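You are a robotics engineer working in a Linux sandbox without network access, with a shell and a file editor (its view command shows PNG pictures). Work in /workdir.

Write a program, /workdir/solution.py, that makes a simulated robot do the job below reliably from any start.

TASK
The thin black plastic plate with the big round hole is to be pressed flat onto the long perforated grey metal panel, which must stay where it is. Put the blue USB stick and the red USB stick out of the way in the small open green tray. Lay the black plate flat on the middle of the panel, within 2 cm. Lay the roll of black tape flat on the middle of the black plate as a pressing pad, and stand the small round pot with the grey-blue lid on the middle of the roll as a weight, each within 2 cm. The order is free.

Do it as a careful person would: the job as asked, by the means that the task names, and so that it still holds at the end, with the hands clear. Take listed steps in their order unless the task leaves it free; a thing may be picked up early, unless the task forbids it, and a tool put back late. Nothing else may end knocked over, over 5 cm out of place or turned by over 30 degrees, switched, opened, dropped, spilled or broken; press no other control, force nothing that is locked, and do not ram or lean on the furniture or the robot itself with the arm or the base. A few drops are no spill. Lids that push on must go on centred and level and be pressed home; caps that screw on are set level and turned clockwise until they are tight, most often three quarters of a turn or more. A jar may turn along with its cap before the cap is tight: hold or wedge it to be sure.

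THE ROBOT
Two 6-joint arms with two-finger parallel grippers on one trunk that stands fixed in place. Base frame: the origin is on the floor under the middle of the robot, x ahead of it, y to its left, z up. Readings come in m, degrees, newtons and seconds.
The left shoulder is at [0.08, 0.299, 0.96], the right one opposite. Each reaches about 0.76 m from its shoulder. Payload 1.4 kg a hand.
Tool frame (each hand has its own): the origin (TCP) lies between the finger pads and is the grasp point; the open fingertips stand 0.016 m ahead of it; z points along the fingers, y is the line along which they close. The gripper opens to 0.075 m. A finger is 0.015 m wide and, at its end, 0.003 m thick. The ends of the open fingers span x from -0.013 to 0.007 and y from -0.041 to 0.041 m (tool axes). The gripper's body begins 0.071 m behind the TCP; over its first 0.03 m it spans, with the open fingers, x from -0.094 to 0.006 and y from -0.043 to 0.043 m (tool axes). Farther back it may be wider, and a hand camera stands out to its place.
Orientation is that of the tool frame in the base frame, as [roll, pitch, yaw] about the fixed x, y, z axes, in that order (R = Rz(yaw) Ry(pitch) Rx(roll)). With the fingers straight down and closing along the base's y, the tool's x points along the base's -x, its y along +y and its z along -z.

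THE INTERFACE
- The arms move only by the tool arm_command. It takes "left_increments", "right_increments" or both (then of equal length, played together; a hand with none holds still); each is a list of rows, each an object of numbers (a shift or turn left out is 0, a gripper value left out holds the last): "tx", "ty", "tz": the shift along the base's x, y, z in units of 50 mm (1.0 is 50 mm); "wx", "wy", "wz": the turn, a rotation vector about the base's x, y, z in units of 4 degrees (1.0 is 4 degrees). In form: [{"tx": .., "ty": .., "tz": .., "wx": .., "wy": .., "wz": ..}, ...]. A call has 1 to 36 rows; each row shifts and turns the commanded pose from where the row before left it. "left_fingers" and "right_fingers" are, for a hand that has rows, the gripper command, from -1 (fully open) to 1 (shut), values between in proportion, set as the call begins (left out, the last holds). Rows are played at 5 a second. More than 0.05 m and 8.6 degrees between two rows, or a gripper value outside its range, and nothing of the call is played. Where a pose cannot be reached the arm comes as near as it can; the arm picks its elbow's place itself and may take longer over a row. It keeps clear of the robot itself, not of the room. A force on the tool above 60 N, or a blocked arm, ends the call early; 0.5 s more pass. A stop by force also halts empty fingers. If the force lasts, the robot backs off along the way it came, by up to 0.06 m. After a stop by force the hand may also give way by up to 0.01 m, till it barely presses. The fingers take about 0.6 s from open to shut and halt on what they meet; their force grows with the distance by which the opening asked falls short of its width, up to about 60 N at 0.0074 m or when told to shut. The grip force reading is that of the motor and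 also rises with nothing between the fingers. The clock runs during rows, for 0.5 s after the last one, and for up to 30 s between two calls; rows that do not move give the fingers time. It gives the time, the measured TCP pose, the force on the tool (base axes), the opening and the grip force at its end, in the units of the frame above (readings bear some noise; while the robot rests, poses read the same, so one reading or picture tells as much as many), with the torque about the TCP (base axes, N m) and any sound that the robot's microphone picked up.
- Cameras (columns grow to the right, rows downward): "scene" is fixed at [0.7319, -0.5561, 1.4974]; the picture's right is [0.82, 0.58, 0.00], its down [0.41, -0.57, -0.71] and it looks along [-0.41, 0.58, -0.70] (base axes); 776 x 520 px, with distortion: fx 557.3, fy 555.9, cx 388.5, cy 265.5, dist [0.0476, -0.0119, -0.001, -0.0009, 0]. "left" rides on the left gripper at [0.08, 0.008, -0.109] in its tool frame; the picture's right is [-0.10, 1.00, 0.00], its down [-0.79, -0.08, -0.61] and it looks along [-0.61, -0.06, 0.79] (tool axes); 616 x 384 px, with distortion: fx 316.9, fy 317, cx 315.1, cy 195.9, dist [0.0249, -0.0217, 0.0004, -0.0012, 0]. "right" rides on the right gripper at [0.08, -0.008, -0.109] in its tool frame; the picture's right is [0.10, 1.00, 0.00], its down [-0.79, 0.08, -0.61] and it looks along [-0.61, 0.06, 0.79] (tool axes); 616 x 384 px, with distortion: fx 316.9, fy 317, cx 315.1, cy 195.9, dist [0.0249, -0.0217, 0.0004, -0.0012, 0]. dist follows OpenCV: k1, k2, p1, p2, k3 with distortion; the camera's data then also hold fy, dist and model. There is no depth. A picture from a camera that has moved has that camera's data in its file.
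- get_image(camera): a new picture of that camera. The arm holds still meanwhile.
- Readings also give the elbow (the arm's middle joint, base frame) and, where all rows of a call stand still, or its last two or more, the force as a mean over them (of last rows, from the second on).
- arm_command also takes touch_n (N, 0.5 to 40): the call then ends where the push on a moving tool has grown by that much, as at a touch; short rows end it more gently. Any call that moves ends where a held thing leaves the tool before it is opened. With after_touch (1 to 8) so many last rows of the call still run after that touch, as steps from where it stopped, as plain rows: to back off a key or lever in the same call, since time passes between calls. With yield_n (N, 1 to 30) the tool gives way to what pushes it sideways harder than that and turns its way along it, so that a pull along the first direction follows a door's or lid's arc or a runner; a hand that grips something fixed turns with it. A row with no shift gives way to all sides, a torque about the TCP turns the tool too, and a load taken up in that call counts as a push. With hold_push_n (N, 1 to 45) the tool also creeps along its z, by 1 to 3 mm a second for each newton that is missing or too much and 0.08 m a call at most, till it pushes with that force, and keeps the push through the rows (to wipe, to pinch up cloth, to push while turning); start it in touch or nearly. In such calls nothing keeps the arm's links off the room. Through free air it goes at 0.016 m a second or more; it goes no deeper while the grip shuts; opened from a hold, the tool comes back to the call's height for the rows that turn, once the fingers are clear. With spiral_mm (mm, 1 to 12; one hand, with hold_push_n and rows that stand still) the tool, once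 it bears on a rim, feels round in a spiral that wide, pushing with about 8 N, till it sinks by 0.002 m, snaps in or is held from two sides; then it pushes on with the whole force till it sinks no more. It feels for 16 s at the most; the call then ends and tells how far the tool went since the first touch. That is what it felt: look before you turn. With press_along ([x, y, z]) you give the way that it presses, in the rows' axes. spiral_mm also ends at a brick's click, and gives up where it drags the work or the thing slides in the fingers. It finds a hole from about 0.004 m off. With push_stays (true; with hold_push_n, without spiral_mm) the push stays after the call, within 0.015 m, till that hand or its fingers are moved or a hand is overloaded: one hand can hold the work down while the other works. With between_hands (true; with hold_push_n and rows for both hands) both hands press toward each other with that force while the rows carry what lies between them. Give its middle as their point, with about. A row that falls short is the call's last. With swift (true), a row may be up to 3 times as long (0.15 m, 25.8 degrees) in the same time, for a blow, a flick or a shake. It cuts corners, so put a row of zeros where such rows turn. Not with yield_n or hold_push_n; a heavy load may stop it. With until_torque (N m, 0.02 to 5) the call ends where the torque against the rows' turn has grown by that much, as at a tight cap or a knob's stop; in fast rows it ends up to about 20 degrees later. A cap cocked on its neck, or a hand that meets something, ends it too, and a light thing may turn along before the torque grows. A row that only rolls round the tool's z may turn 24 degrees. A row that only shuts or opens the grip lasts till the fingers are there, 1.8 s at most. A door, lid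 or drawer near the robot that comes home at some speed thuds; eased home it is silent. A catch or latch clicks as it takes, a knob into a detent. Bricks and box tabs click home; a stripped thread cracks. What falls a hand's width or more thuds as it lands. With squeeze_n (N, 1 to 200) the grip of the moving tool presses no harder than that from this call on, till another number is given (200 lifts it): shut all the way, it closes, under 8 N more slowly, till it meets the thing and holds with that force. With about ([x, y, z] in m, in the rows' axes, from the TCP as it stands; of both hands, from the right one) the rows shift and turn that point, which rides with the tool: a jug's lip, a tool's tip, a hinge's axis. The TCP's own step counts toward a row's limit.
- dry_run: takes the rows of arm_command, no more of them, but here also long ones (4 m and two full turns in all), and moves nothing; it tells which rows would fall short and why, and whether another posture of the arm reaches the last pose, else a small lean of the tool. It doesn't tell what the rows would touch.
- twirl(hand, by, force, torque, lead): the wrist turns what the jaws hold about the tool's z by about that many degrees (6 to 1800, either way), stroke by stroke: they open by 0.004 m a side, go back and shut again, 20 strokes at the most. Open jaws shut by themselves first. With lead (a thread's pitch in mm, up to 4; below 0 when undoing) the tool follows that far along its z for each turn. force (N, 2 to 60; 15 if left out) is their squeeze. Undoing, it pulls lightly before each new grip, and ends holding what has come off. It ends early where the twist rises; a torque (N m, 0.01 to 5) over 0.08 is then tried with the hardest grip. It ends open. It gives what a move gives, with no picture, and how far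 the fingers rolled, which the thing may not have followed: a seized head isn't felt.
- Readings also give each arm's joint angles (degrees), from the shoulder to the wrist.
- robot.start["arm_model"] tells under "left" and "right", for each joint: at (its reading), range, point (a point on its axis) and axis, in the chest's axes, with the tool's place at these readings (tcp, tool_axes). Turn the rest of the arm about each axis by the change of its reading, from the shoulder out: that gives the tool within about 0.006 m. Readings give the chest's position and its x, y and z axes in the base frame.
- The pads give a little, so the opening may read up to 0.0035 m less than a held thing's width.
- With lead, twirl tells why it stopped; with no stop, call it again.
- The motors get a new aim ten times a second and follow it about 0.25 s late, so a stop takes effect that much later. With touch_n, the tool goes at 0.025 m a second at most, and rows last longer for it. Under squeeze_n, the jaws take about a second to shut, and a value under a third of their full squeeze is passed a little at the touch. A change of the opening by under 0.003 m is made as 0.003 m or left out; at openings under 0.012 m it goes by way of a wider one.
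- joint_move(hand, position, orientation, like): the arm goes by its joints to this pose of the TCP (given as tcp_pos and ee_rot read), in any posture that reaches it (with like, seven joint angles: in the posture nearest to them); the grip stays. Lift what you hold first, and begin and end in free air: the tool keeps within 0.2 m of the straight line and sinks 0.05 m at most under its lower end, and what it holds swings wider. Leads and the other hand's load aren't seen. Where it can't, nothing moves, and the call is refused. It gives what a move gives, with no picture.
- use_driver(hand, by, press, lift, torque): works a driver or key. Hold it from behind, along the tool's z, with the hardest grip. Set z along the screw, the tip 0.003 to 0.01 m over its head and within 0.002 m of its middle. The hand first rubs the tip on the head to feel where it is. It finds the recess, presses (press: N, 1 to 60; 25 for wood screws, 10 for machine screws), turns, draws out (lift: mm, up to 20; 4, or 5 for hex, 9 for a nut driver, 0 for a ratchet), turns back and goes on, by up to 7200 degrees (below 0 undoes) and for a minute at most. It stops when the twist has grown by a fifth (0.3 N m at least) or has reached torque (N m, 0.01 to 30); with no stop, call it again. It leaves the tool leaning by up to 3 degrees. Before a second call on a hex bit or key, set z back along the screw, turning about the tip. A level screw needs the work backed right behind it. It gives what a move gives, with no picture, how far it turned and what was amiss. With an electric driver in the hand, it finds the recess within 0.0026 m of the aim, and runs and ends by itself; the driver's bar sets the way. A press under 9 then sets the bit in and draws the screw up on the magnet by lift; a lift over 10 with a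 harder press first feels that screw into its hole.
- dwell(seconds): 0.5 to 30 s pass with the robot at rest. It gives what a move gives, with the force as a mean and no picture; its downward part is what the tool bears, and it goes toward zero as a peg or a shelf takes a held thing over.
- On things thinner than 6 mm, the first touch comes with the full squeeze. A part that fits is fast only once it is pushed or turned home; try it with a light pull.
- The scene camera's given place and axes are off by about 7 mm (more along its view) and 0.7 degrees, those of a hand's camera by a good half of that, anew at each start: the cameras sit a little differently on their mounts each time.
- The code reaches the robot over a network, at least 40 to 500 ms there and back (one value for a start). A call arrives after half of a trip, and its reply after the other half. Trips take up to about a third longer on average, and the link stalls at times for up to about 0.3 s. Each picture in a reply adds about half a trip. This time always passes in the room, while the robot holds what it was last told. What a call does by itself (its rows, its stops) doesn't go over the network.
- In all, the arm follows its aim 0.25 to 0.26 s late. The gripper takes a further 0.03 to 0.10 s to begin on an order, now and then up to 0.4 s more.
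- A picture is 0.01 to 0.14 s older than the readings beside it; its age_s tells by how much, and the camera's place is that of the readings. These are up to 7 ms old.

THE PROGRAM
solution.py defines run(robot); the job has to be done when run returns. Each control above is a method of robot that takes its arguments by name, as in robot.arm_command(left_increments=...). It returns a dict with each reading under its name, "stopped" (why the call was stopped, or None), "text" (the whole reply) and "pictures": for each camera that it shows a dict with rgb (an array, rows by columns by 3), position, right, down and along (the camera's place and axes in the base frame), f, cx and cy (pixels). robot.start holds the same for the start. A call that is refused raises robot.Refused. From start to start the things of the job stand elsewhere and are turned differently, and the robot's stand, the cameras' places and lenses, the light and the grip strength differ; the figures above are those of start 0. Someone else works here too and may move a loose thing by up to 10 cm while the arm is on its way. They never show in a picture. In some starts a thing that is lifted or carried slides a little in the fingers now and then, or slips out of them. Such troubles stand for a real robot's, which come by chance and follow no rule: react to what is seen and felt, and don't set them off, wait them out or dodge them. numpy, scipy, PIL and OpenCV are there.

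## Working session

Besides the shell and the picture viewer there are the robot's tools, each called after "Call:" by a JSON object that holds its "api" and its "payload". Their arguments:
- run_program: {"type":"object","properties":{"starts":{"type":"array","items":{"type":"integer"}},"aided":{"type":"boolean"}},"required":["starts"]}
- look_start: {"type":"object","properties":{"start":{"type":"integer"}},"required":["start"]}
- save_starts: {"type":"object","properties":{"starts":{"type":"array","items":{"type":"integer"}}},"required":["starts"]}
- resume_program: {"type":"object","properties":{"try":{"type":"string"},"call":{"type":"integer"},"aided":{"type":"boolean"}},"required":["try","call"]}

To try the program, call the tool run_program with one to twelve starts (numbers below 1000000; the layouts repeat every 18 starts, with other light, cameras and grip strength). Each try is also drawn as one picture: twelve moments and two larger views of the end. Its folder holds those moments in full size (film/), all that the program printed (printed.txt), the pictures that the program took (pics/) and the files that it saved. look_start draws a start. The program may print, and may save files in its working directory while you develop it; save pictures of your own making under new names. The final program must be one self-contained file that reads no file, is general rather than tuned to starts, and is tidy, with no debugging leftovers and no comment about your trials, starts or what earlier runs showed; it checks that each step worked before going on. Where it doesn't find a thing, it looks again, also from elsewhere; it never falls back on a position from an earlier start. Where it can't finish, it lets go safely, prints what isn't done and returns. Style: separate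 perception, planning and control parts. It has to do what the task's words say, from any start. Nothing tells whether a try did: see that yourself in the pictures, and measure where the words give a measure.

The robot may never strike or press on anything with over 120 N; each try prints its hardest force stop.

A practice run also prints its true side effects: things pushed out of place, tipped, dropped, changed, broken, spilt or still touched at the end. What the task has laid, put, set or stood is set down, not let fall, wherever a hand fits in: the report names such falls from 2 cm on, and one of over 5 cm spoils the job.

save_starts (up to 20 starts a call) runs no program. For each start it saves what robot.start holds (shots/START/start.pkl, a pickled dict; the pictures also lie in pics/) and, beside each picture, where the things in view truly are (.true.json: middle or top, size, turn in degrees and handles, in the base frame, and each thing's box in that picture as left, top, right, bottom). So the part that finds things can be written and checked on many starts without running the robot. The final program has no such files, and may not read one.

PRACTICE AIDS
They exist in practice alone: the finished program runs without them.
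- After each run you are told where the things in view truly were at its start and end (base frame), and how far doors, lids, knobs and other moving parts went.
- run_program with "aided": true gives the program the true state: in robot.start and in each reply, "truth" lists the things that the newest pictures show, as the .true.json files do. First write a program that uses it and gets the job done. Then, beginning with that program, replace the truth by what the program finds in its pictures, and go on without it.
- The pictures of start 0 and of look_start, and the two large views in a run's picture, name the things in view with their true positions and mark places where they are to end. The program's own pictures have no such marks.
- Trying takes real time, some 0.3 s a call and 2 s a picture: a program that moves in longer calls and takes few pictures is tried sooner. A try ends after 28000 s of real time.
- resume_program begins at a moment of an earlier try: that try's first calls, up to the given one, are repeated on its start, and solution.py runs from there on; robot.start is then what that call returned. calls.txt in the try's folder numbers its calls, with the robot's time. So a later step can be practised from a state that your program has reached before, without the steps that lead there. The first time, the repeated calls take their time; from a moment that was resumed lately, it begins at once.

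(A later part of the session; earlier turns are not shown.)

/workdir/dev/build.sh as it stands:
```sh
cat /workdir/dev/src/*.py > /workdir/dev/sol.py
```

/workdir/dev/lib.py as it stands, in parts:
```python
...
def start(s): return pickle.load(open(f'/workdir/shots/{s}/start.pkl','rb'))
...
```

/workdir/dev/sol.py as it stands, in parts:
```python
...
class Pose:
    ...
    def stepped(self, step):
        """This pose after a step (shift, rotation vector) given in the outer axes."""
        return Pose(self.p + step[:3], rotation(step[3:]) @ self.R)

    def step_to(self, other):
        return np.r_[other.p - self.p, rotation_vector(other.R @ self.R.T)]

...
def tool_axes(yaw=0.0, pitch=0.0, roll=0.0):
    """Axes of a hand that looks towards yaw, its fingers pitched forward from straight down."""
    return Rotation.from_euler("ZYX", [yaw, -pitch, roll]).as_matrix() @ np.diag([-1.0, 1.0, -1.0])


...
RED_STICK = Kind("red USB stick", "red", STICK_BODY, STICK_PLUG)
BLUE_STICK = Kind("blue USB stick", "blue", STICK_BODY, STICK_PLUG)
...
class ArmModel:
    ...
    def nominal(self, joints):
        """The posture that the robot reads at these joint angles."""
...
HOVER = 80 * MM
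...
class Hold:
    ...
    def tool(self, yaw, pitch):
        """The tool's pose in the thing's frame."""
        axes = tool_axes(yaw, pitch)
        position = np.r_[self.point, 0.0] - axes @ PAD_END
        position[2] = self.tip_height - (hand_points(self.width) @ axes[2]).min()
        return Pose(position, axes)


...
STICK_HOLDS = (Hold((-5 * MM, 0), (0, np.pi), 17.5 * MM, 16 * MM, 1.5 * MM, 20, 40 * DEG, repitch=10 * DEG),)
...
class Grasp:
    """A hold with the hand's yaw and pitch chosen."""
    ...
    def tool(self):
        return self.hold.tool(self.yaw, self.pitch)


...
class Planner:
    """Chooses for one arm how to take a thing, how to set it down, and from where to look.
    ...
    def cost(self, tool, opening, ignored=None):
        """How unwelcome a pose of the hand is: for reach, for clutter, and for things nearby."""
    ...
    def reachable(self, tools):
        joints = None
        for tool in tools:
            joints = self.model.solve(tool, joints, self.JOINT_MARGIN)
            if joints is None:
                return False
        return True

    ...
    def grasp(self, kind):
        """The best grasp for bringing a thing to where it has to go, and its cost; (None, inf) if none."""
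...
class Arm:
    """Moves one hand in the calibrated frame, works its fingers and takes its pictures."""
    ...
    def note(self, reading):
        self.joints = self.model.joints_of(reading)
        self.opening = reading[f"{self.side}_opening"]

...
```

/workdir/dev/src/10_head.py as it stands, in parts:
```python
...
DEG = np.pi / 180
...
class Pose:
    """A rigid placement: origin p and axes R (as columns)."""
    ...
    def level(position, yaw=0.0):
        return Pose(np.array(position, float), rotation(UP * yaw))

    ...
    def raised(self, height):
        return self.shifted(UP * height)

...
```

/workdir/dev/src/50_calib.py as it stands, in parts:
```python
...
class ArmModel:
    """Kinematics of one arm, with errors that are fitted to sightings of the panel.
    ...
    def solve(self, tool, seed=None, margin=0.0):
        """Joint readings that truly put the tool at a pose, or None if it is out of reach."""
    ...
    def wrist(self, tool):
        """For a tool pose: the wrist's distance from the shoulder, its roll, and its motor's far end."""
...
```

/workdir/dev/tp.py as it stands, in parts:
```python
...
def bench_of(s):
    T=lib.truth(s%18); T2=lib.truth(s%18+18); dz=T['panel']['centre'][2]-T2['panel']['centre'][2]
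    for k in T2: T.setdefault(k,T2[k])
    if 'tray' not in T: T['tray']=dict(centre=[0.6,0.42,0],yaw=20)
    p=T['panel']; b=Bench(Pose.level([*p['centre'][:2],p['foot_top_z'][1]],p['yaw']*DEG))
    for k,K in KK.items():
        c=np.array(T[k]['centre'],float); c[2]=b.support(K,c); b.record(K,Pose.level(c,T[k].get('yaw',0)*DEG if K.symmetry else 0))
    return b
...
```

```bash
cd /workdir; for d in runs/009* runs/010*; do echo $d; grep -E "PROBE|GRASP|touch|Trying|calibr" $d/printed.txt | cut -c12-200; done
```

```text
runs/009_start0
] calibrated left 6 misfit [0.9 1.2 0.7 0.4 1.5 1.2] tips [-0.1 -0.1  0.1  0.1] off [ 0.3 -0.2 -0.9 -1.3  0.6  0.6] [-2.1  1.1  7.3  2.8 -1.8 -8.6] [146.5 127.5 113. ]
] calibrated right 6 misfit [1.3 2.1 1.6 0.9 1.7 0.5] tips [-0.1 -0.3 -0.1  0.2] off [-0.4 -0.7  0.2  2.1 -0.5 -5.3] [15.1  2.4  2.8  2.1 -0.  -0.7] [157.5 141.  124.5]
] GRASP red USB stick left yaw 270 pitch 15 (431.8,235.7,728.0 90)
]    PROBE before touch thing (429.9,234.1,733.0 90) tilt 0 thing-pad (fw,side,up) [-9.4 -0.2 -8.3] tool [430.2 227.7 752.9] plate (365.9,401.1,728.0 90)
]   touch True miss [ 0.4 -0.4  0.3] over 6.6 [0.7, -0.1, 6.1]
]    PROBE before grip  thing (429.9,234.1,733.0 90) tilt 0 thing-pad (fw,side,up) [-8.9 -0.8 -2.1] tool [430.8 228.2 746.6] plate (365.9,401.1,728.0 90)
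]    PROBE gripped      thing (428.9,234.1,733.0 90) tilt 0 thing-pad (fw,side,up) [-8.9 -1.  -2.2] tool [430.  228.2 746.8] plate (365.9,401.1,728.0 90)
]    PROBE carried      thing (580.9,430.1,779.0 175) tilt 10 thing-pad (fw,side,up) [-7.3 -2.7 -2.4] tool [583.3 432.5 792.2] plate (365.9,401.1,728.0 90)
]    PROBE carried      thing (577.9,433.1,793.0 176) tilt 10 thing-pad (fw,side,up) [-7.8 -1.6 -2.6] tool [580.7 434.5 806.5] plate (365.9,401.1,728.0 90)
]    PROBE before touch thing (577.9,434.1,738.0 177) tilt 10 thing-pad (fw,side,up) [-7.9 -0.7 -2.6] tool [580.8 434.6 751.5] plate (365.9,401.1,728.0 90)
]   touch True miss [ 0.6 -0.   4.7] over 5.1 [-7.1, -1.9, 2.9]
]    PROBE touched      thing (577.9,434.1,738.0 177) tilt 10 thing-pad (fw,side,up) [-8.5 -1.1 -1.7] tool [581.5 434.9 750.6] plate (365.9,401.1,728.0 90)
]    PROBE opened       thing (577.9,434.1,735.0 177) tilt 0 thing-pad (fw,side,up) [-8.6 -1.  -5.2] tool [581.5 434.8 751.1] plate (365.9,401.1,728.0 90)
]    PROBE retreated    thing (577.9,434.1,735.0 177) tilt 0 thing-pad (fw,side,up) [ -4.5  -0.3 -72.6] tool [577.6 434.5 818.6] plate (365.9,401.1,728.0 90)
] GRASP blue USB stick left yaw 270 pitch 35 (521.5,193.9,728.0 90)
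n: the blue USB stick is no longer under the hand.
n: no hand can bring the blue USB stick to its place.
n: no hand can bring the blue USB stick to its place.
n: no hand can bring the blue USB stick to its place.
n: no hand can bring the blue USB stick to its place.
n: no hand can bring the blue USB stick to its place.
n: no hand can bring the blue USB stick to its place.
n: no hand can bring the blue USB stick to its place.
n: no hand can bring the blue USB stick to its place.
n: no hand can bring the blue USB stick to its place.
n: no hand can bring the blue USB stick to its place.
n: no hand can bring the blue USB stick to its place.
n: no hand can bring the blue USB stick to its place.
n: no hand can bring the blue USB stick to its place.
n: no hand can bring the blue USB stick to its place.
n: no hand can bring the blue USB stick to its place.
n: no hand can bring the blue USB stick to its place.
n: no hand can bring the blue USB stick to its place.
n: no hand can bring the blue USB stick to its place.
n: no hand can bring the blue USB stick to its place.
n: no hand can bring the blue USB stick to its place.
runs/009_start6
] calibrated left 6 misfit [1.7 1.3 0.7 2.1 1.5 1.5] tips [-0.3  0.   0.4 -0.2] off [ 0.4  0.1 -0.1  0.5  3.  -0.1] [-1.3 -5.4 -7.5 -0.5  0.1  1.8] [175.5 160.  144.5]
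] calibrated right 6 misfit [1.1 1.2 1.4 1.6 1.1 1.1] tips [ 0.1 -0.  -0.1  0. ] off [ 0.8 -0.7 -0.3 -2.3  1.9 -3.5] [-10.2  -1.3  -8.8  -0.3  -1.1  -5.4] [162.  141.5 135.5]
] GRASP red USB stick left yaw 273 pitch 30 (480.1,216.9,712.0 93)
]    PROBE before touch thing (481.9,219.0,716.0 94) tilt 0 thing-pad (fw,side,up) [ -4.9   1.  -10.3] tool [480.7 220.  736.7] plate (406.9,309.0,712.0 94)
]   touch True miss [ 0.7 -0.1 -1. ] over 4.6 [-4.2, -0.6, 3.2]
]    PROBE before grip  thing (482.9,219.0,716.0 94) tilt 0 thing-pad (fw,side,up) [-4.2  3.8 -3. ] tool [479.  220.5 729.4] plate (406.9,309.0,712.0 94)
]    PROBE gripped      thing (481.9,219.0,717.0 94) tilt 0 thing-pad (fw,side,up) [-4.3  2.8 -2.3] tool [479.  220.5 729.7] plate (406.9,309.0,712.0 94)
]    PROBE carried      thing (613.9,407.0,762.0 -135) tilt 1 thing-pad (fw,side,up) [-5.2 -6.8 -5.3] tool [608.4 411.1 777.6] plate (406.9,309.0,712.0 94)
]    PROBE carried      thing (608.9,412.0,778.0 -135) tilt 2 thing-pad (fw,side,up) [-5.  -6.1 -6.2] tool [603.7 415.5 794.6] plate (406.9,309.0,712.0 94)
]    PROBE before touch thing (607.9,413.0,722.0 -135) tilt 1 thing-pad (fw,side,up) [-4.3 -6.  -5.1] tool [602.4 416.  737.4] plate (406.9,309.0,712.0 94)
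]   touch True miss [3.2 1.  4.3] over 5.5 [4.1, 0.8, 3.4]
]    PROBE touched      thing (610.9,414.0,719.0 -135) tilt 2 thing-pad (fw,side,up) [-3.9 -6.  -4.7] tool [605.  416.6 734. ] plate (406.9,309.0,712.0 94)
]    PROBE opened       thing (610.9,414.0,718.0 -135) tilt 0 thing-pad (fw,side,up) [-3.9 -5.8 -6.5] tool [605.1 416.5 734.8] plate (406.9,309.0,712.0 94)
]    PROBE retreated    thing (609.9,415.0,718.0 -135) tilt 0 thing-pad (fw,side,up) [  4.5 -10.3 -74. ] tool [595.4 414.7 802.5] plate (406.9,309.0,712.0 94)
] GRASP blue USB stick left yaw 274 pitch 35 (574.3,182.9,712.0 94)
] GRASP blue USB stick left yaw 273 pitch 35 (574.2,185.1,712.0 93)
] GRASP blue USB stick left yaw 273 pitch 35 (573.7,185.0,712.0 93)
] GRASP blue USB stick left yaw 273 pitch 35 (574.0,185.3,712.0 93)
n: the blue USB stick was not where it had been seen.
] GRASP blue USB stick left yaw 273 pitch 35 (574.1,185.4,712.0 93)
] GRASP blue USB stick left yaw 273 pitch 35 (574.0,185.0,712.0 93)
] GRASP blue USB stick left yaw 273 pitch 35 (573.9,185.2,712.0 93)
] GRASP blue USB stick left yaw 273 pitch 35 (573.8,185.2,712.0 93)
n: the blue USB stick was not where it had been seen.
] GRASP blue USB stick left yaw 274 pitch 35 (574.4,185.2,712.0 94)
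] GRASP blue USB stick left yaw 273 pitch 35 (573.9,185.6,712.0 93)
] GRASP blue USB stick left yaw 273 pitch 35 (574.1,185.6,712.0 93)
] GRASP blue USB stick left yaw 273 pitch 35 (574.0,185.6,712.0 93)
n: the blue USB stick was not where it had been seen.
] GRASP blue USB stick left yaw 273 pitch 35 (574.2,185.3,712.0 93)
] GRASP blue USB stick left yaw 274 pitch 35 (574.3,185.3,712.0 94)
] GRASP blue USB stick left yaw 273 pitch 35 (573.6,185.3,712.0 93)
] GRASP blue USB stick left yaw 273 pitch 35 (573.8,185.1,712.0 93)
n: the blue USB stick was not where it had been seen.
] GRASP blue USB stick left yaw 273 pitch 35 (574.0,185.3,712.0 93)
] GRASP blue USB stick left yaw 273 pitch 35 (573.8,185.4,712.0 93)
] GRASP blue USB stick left yaw 273 pitch 35 (574.0,185.2,712.0 93)
] GRASP blue USB stick left yaw 273 pitch 35 (574.2,185.0,712.0 93)
n: the blue USB stick was not where it had been seen.
] GRASP blue USB stick left yaw 273 pitch 35 (573.8,185.1,712.0 93)
] GRASP blue USB stick left yaw 273 pitch 35 (573.9,185.2,712.0 93)
] GRASP blue USB stick left yaw 273 pitch 35 (573.3,185.4,712.0 93)
] GRASP blue USB stick left yaw 273 pitch 35 (573.7,185.3,712.0 93)
n: the blue USB stick was not where it had been seen.
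] GRASP blue USB stick left yaw 274 pitch 35 (574.4,185.0,712.0 94)
] GRASP blue USB stick left yaw 273 pitch 35 (573.8,185.2,712.0 93)
] GRASP blue USB stick left yaw 273 pitch 35 (573.9,185.2,712.0 93)
] GRASP blue USB stick left yaw 273 pitch 35 (573.8,185.3,712.0 93)
n: the blue USB stick was not where it had been seen.
] GRASP blue USB stick left yaw 273 pitch 35 (574.0,185.1,712.0 93)
] GRASP blue USB stick left yaw 273 pitch 35 (574.1,185.5,712.0 93)
] GRASP blue USB stick left yaw 273 pitch 35 (573.6,185.4,712.0 93)
] GRASP blue USB stick left yaw 273 pitch 35 (573.9,185.0,712.0 93)
n: the blue USB stick was not where it had been seen.
] GRASP blue USB stick left yaw 273 pitch 35 (573.7,185.3,712.0 93)
] GRASP blue USB stick left yaw 273 pitch 35 (574.3,185.2,712.0 93)
] GRASP blue USB stick left yaw 274 pitch 35 (573.9,185.3,712.0 94)
] GRASP blue USB stick left yaw 273 pitch 35 (574.1,185.2,712.0 93)
n: the blue USB stick was not where it had been seen.
] GRASP blue USB stick left yaw 273 pitch 35 (573.9,185.4,712.0 93)
] GRASP blue USB stick left yaw 273 pitch 35 (573.6,185.2,712.0 93)
] GRASP blue USB stick left yaw 273 pitch 35 (574.0,185.5,712.0 93)
] GRASP blue USB stick left yaw 273 pitch 35 (572.7,185.5,712.0 93)
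n: the blue USB stick was not where it had been seen.
] GRASP blue USB stick left yaw 273 pitch 35 (573.5,185.0,712.0 93)
] GRASP blue USB stick left yaw 273 pitch 35 (574.5,185.4,712.0 93)
] GRASP blue USB stick left yaw 273 pitch 35 (574.0,185.4,712.0 93)
] GRASP blue USB stick left yaw 273 pitch 35 (574.0,185.2,712.0 93)
n: the blue USB stick was not where it had been seen.
] GRASP blue USB stick left yaw 273 pitch 35 (573.6,185.4,712.0 93)
] GRASP blue USB stick left yaw 273 pitch 35 (574.1,185.5,712.0 93)
] GRASP blue USB stick left yaw 273 pitch 35 (573.8,185.4,712.0 93)
] GRASP blue USB stick left yaw 273 pitch 35 (573.9,185.1,712.0 93)
n: the blue USB stick was not where it had been seen.
] GRASP blue USB stick left yaw 273 pitch 35 (574.4,185.3,712.0 93)
] GRASP blue USB stick left yaw 273 pitch 35 (574.5,185.0,712.0 93)
] GRASP blue USB stick left yaw 273 pitch 35 (573.8,185.4,712.0 93)
] GRASP blue USB stick left yaw 273 pitch 35 (574.3,185.2,712.0 93)
n: the blue USB stick was not where it had been seen.
] GRASP blue USB stick left yaw 273 pitch 35 (573.8,185.0,712.0 93)
] GRASP blue USB stick left yaw 273 pitch 35 (573.9,185.1,712.0 93)
] GRASP blue USB stick left yaw 273 pitch 35 (574.0,185.1,712.0 93)
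] GRASP blue USB stick left yaw 273 pitch 35 (574.1,185.2,712.0 93)
n: the blue USB stick was not where it had been seen.
] GRASP blue USB stick left yaw 273 pitch 35 (574.3,185.2,712.0 93)
] GRASP blue USB stick left yaw 273 pitch 35 (574.0,185.3,712.0 93)
] GRASP blue USB stick left yaw 273 pitch 35 (573.7,185.4,712.0 93)
] GRASP blue USB stick left yaw 273 pitch 35 (573.8,185.1,712.0 93)
n: the blue USB stick was not where it had been seen.
] GRASP blue USB stick left yaw 273 pitch 35 (574.0,185.5,712.0 93)
]    PROBE before touch thing (576.9,184.0,716.0 94) tilt 11 thing-pad (fw,side,up) [-0.   2.  -8.8] tool [574.3 190.7 734.7] plate (406.9,309.0,712.0 94)
]   touch True miss [-1.3 -0.9 -4. ] over 5.7 [2.1, 1.5, 3.9]
]    PROBE before grip  thing (576.9,184.0,716.0 94) tilt 11 thing-pad (fw,side,up) [-1.2  4.4 -0.2] tool [572.1 189.2 726.1] plate (406.9,309.0,712.0 94)
]    PROBE gripped      thing (575.9,184.0,716.0 94) tilt 12 thing-pad (fw,side,up) [-1.6  2.6 -0.3] tool [572.9 189.1 726.1] plate (406.9,309.0,712.0 94)
]    PROBE carried      thing (644.9,405.0,770.0 -155) tilt 12 thing-pad (fw,side,up) [ 1.6 -5.9  0.9] tool [634.7 406.6 778.9] plate (406.9,309.0,712.0 94)
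]    PROBE carried      thing (636.9,404.0,778.0 -154) tilt 12 thing-pad (fw,side,up) [ 0.4 -6.5 -1. ] tool [627.6 406.6 788.9] plate (406.9,309.0,712.0 94)
n: the left hand met something on its way down.
]    PROBE carried      thing (578.9,188.0,790.0 95) tilt 11 thing-pad (fw,side,up) [-2.5  2.7  0.4] tool [575.7 192.1 799.5] plate (406.9,309.0,712.0 94)
]    PROBE before touch thing (575.9,186.0,784.0 95) tilt 12 thing-pad (fw,side,up) [-2.4  3.3  0.4] tool [572.3 190.2 793.4] plate (406.9,309.0,712.0 94)
]   touch True miss [ 0.4 -0.9 34.4] over 4.9 [-1.9, 0.4, 1.8]
]    PROBE touched      thing (577.9,184.0,754.0 94) tilt 11 thing-pad (fw,side,up) [-1.5  3.5  0.1] tool [574.  189.1 763.7] plate (406.9,309.0,712.0 94)
]    PROBE opened       thing (568.9,179.0,716.0 109) tilt 0 thing-pad (fw,side,up) [  2.1  -5.7 -36.1] tool [573.9 188.5 761.9] plate (406.9,309.0,712.0 94)
]    PROBE retreated    thing (568.9,179.0,716.0 109) tilt 0 thing-pad (fw,side,up) [   2.2   -4.4 -114.2] tool [572.7 188.4 840. ] plate (406.9,309.0,712.0 94)
] GRASP blue USB stick left yaw 275 pitch 35 (574.2,187.2,712.0 95)
] GRASP blue USB stick left yaw 288 pitch 35 (566.2,179.9,712.0 108)
]    PROBE before touch thing (568.9,179.0,716.0 109) tilt 0 thing-pad (fw,side,up) [ 0.3  2.7 -8.1] tool [564.  184.9 733.9] plate (406.9,309.0,712.0 94)
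]   touch True miss [ 2.9 -1.5 -1.8] over 5.7 [3.0, -0.3, 2.0]
]    PROBE before grip  thing (570.9,177.0,716.0 108) tilt 0 thing-pad (fw,side,up) [-1.   1.9 -2.6] tool [567.2 182.1 728.4] plate (406.9,309.0,712.0 94)
]    PROBE gripped      thing (569.9,176.0,717.0 108) tilt 0 thing-pad (fw,side,up) [-0.5  2.7 -1.5] tool [565.3 181.3 728.2] plate (406.9,309.0,712.0 94)
]    PROBE carried      thing (639.9,406.0,763.0 -154) tilt 5 thing-pad (fw,side,up) [ 0.2 -6.  -5.8] tool [630.9 408.1 778.6] plate (406.9,309.0,712.0 94)
]    PROBE carried      thing (637.9,406.0,775.0 -154) tilt 5 thing-pad (fw,side,up) [ 0.1 -5.9 -6.6] tool [629.  408.1 791.4] plate (406.9,309.0,712.0 94)
n: the left hand met something on its way down.
]    PROBE carried      thing (573.9,182.0,777.0 109) tilt 4 thing-pad (fw,side,up) [-2.   3.2 -5.8] tool [569.2 185.7 792.5] plate (406.9,309.0,712.0 94)
]    PROBE before touch thing (569.9,180.0,765.0 109) tilt 5 thing-pad (fw,side,up) [-1.9  3.2 -6.1] tool [565.2 183.7 780.9] plate (406.9,309.0,712.0 94)
]   touch True miss [ 1.4 -2.   4.9] over 6.3 [-2.9, 0.2, 1.4]
]    PROBE touched      thing (570.9,178.0,719.0 108) tilt 4 thing-pad (fw,side,up) [-1.9  3.4 -5.5] tool [566.1 181.7 734.3] plate (406.9,309.0,712.0 94)
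]    PROBE opened       thing (570.9,178.0,716.0 108) tilt 0 thing-pad (fw,side,up) [-1.   4.9 -6.1] tool [564.5 182.1 731.9] plate (406.9,309.0,712.0 94)
]    PROBE retreated    thing (563.9,177.0,716.0 113) tilt 0 thing-pad (fw,side,up) [ -0.8   2.2 -81.3] tool [560.2 182.1 807.2] plate (406.9,309.0,712.0 94)
] GRASP blue USB stick left yaw 289 pitch 35 (566.8,179.9,712.0 109)
]    PROBE before touch thing (563.9,177.0,716.0 113) tilt 0 thing-pad (fw,side,up) [ -0.4   2.5 -11. ] tool [559.  181.9 736.8] plate (406.9,309.0,712.0 94)
]   touch True miss [ 0.7  0.4 -2. ] over 7.0 [-4.5, -0.2, 4.2]
]    PROBE before grip  thing (562.9,177.0,716.0 113) tilt 0 thing-pad (fw,side,up) [-0.4  3.  -2.2] tool [557.7 181.7 728.1] plate (406.9,309.0,712.0 94)
]    PROBE gripped      thing (561.9,176.0,717.0 113) tilt 0 thing-pad (fw,side,up) [-0.3  2.  -1.4] tool [557.5 181.2 728.2] plate (406.9,309.0,712.0 94)
]    PROBE carried      thing (640.9,405.0,769.0 -154) tilt 0 thing-pad (fw,side,up) [-0.1 -5.6 -1.1] tool [632.3 406.7 779.9] plate (406.9,309.0,712.0 94)
]    PROBE carried      thing (637.9,404.0,782.0 -154) tilt 1 thing-pad (fw,side,up) [-0.3 -6.  -2. ] tool [629.4 406.4 793.8] plate (406.9,309.0,712.0 94)
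]    PROBE before touch thing (637.9,407.0,724.0 -154) tilt 0 thing-pad (fw,side,up) [ 0.1 -4.5 -1.2] tool [629.6 407.7 735. ] plate (406.9,309.0,712.0 94)
]   touch True miss [ 2.8  0.2 -0. ] over 6.3 [-8.9, -2.0, 3.8]
]    PROBE touched      thing (641.9,407.0,719.0 -154) tilt 1 thing-pad (fw,side,up) [ 1.6 -4.3 -0.6] tool [632.3 406.9 729.3] plate (406.9,309.0,712.0 94)
]    PROBE opened       thing (642.9,407.0,718.0 -153) tilt 0 thing-pad (fw,side,up) [ 1.6 -5.6 -2.3] tool [632.7 408.  730. ] plate (406.9,309.0,712.0 94)
]    PROBE retreated    thing (609.9,415.0,718.0 -135) tilt 0 thing-pad (fw,side,up) [-12.2  13.7 -71.5] tool [621.3 405.3 799.6] plate (406.9,309.0,712.0 94)
] GRASP black plate left yaw 4 pitch 15 (405.6,311.8,710.0 94)
]    PROBE before touch thing (406.9,309.0,712.0 94) tilt 0 thing-pad (fw,side,up) [  5.  -60.5  -8.1] tool [395.5 368.9 731.6] plate (406.9,309.0,712.0 94)
]   touch True miss [-0.1 -0.5  1.3] over 5.0 [-1.2, -0.9, 5.0]
]    PROBE before grip  thing (406.9,309.0,712.0 94) tilt 0 thing-pad (fw,side,up) [  4.9 -59.7  -4.1] tool [395.8 368.2 727.7] plate (406.9,309.0,712.0 94)
]    PROBE gripped      thing (406.9,311.0,712.0 92) tilt 0 thing-pad (fw,side,up) [  4.4 -59.4  -3.9] tool [396.4 369.8 727.5] plate (406.9,311.0,712.0 92)
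]    PROBE carried      thing (485.9,148.0,735.0 93) tilt 1 thing-pad (fw,side,up) [  3.6 -57.3  -3.1] tool [475.1 204.7 749.7] plate (485.9,148.0,735.0 93)
]    PROBE carried      thing (516.9,66.0,748.0 93) tilt 0 thing-pad (fw,side,up) [  2.9 -56.9  -3.5] tool [507.2 122.3 763.1] plate (516.9,66.0,748.0 93)
]    PROBE before touch thing (518.9,66.0,720.0 93) tilt 0 thing-pad (fw,side,up) [  3.  -57.7  -2.7] tool [509.  123.1 734.3] plate (518.9,66.0,720.0 93)
]   touch True miss [ 1.1 -0.6  0.2] over 6.7 [0.5, 0.5, 3.4]
]    PROBE touched      thing (519.9,66.0,714.0 93) tilt 0 thing-pad (fw,side,up) [  3.  -56.6  -3. ] tool [509.9 122.  728.6] plate (519.9,66.0,714.0 93)
]    PROBE opened       thing (520.9,71.0,714.0 93) tilt 0 thing-pad (fw,side,up) [  2.2 -50.3  -3.1] tool [511.8 120.8 728.7] plate (520.9,71.0,714.0 93)
]    PROBE retreated    thing (520.9,71.0,714.0 93) tilt 0 thing-pad (fw,side,up) [  7.4 -53.5 -74.9] tool [506.7 123.5 800.5] plate (520.9,71.0,714.0 93)
] GRASP tape roll right yaw 0 pitch 35 (582.4,-208.2,710.0 0)
]    PROBE before touch thing (580.9,-207.0,719.0 -59) tilt 0 thing-pad (fw,side,up) [-2.   1.8 -6.1] tool [ 576.  -208.8  734.9] plate (520.9,71.0,714.0 93)
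]   touch True miss [ 1.8  0.4 -1.1] over 5.7 [-2.8, -0.6, 3.8]
]    PROBE before grip  thing (580.9,-207.0,719.0 -59) tilt 0 thing-pad (fw,side,up) [-2.8  1.4  0.5] tool [ 576.8 -208.4  728.3] plate (520.9,71.0,714.0 93)
]    PROBE gripped      thing (579.9,-207.0,720.0 -59) tilt 0 thing-pad (fw,side,up) [-2.2  1.6  1.7] tool [ 575.2 -208.6  728.1] plate (520.9,71.0,714.0 93)
]    PROBE carried      thing (541.9,-17.0,746.0 -26) tilt 2 thing-pad (fw,side,up) [-1.4 -1.4 -1.1] tool [536.4 -18.7 756.8] plate (520.9,71.0,714.0 93)
]    PROBE carried      thing (521.9,73.0,768.0 -13) tilt 2 thing-pad (fw,side,up) [-1.  -2.1 -1.7] tool [516.1  70.4 779.4] plate (520.9,71.0,714.0 93)
]    PROBE before touch thing (516.9,70.0,726.0 -12) tilt 0 thing-pad (fw,side,up) [-1.2 -2.5 -2.2] tool [511.2  67.9 738.1] plate (520.9,71.0,714.0 93)
]   touch True miss [1.5 2.8 2.5] over 5.2 [1.5, 0.8, 2.3]
]    PROBE touched      thing (520.9,74.0,726.0 -12) tilt 1 thing-pad (fw,side,up) [-0.9 -2.  -1.6] tool [515.1  71.3 737.3] plate (520.9,71.0,714.0 93)
]    PROBE opened       thing (521.9,74.0,725.0 -12) tilt 0 thing-pad (fw,side,up) [-0.2 -2.4 -2.6] tool [515.3  71.1 737.4] plate (520.9,71.0,714.0 93)
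]    PROBE retreated    thing (521.9,74.0,725.0 -12) tilt 0 thing-pad (fw,side,up) [  6.   -2.1 -73.6] tool [511.2  66.9 808.6] plate (520.9,71.0,714.0 93)
] GRASP pot right yaw 0 pitch 35 (547.2,-301.1,710.0 0)
]    PROBE before touch thing (545.9,-298.0,723.0 94) tilt 0 thing-pad (fw,side,up) [-0.4  5.4 -2. ] tool [ 539.6 -303.4  735. ] plate (520.9,71.0,714.0 93)
]   touch True miss [-0.6 -0.2 -1.7] over 5.2 [-4.2, 1.4, 5.1]
]    PROBE before grip  thing (545.9,-298.0,723.0 94) tilt 0 thing-pad (fw,side,up) [-1.5  5.8  4.1] tool [ 540.6 -303.8  728.8] plate (520.9,71.0,714.0 93)
]    PROBE gripped      thing (545.9,-300.0,723.0 93) tilt 0 thing-pad (fw,side,up) [-1.5  3.6  4.1] tool [ 540.6 -303.6  728.8] plate (520.9,71.0,714.0 93)
]    PROBE carried      thing (532.9,-16.0,770.0 123) tilt 1 thing-pad (fw,side,up) [ 1.8 -1.5  4.6] tool [524.5 -19.1 775.2] plate (520.9,71.0,714.0 93)
]    PROBE carried      thing (527.9,77.0,795.0 132) tilt 2 thing-pad (fw,side,up) [ 1.8 -2.9  4.6] tool [519.2  73.4 800. ] plate (520.9,71.0,714.0 93)
]    PROBE before touch thing (522.9,75.0,754.0 133) tilt 1 thing-pad (fw,side,up) [ 1.6 -2.7  3.5] tool [514.7  71.6 760.3] plate (520.9,71.0,714.0 93)
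]   touch True miss [ 1.8  1.2 -1. ] over 5.7 [-3.3, -2.0, 2.7]
]    PROBE touched      thing (524.9,77.0,748.0 132) tilt 1 thing-pad (fw,side,up) [ 1.9 -1.7  3.9] tool [517.1  72.6 753.9] plate (520.9,71.0,714.0 93)
]    PROBE opened       thing (522.9,81.0,748.0 132) tilt 0 thing-pad (fw,side,up) [2.8 2.9 4.3] tool [517.4  72.5 753.5] plate (517.9,76.0,714.0 93)
]    PROBE retreated    thing (522.9,81.0,748.0 132) tilt 0 thing-pad (fw,side,up) [  8.2   3.9 -67.1] tool [514.   68.4 825.1] plate (517.9,76.0,714.0 93)
runs/010*grep: runs/010*/printed.txt: No such file or directory
```

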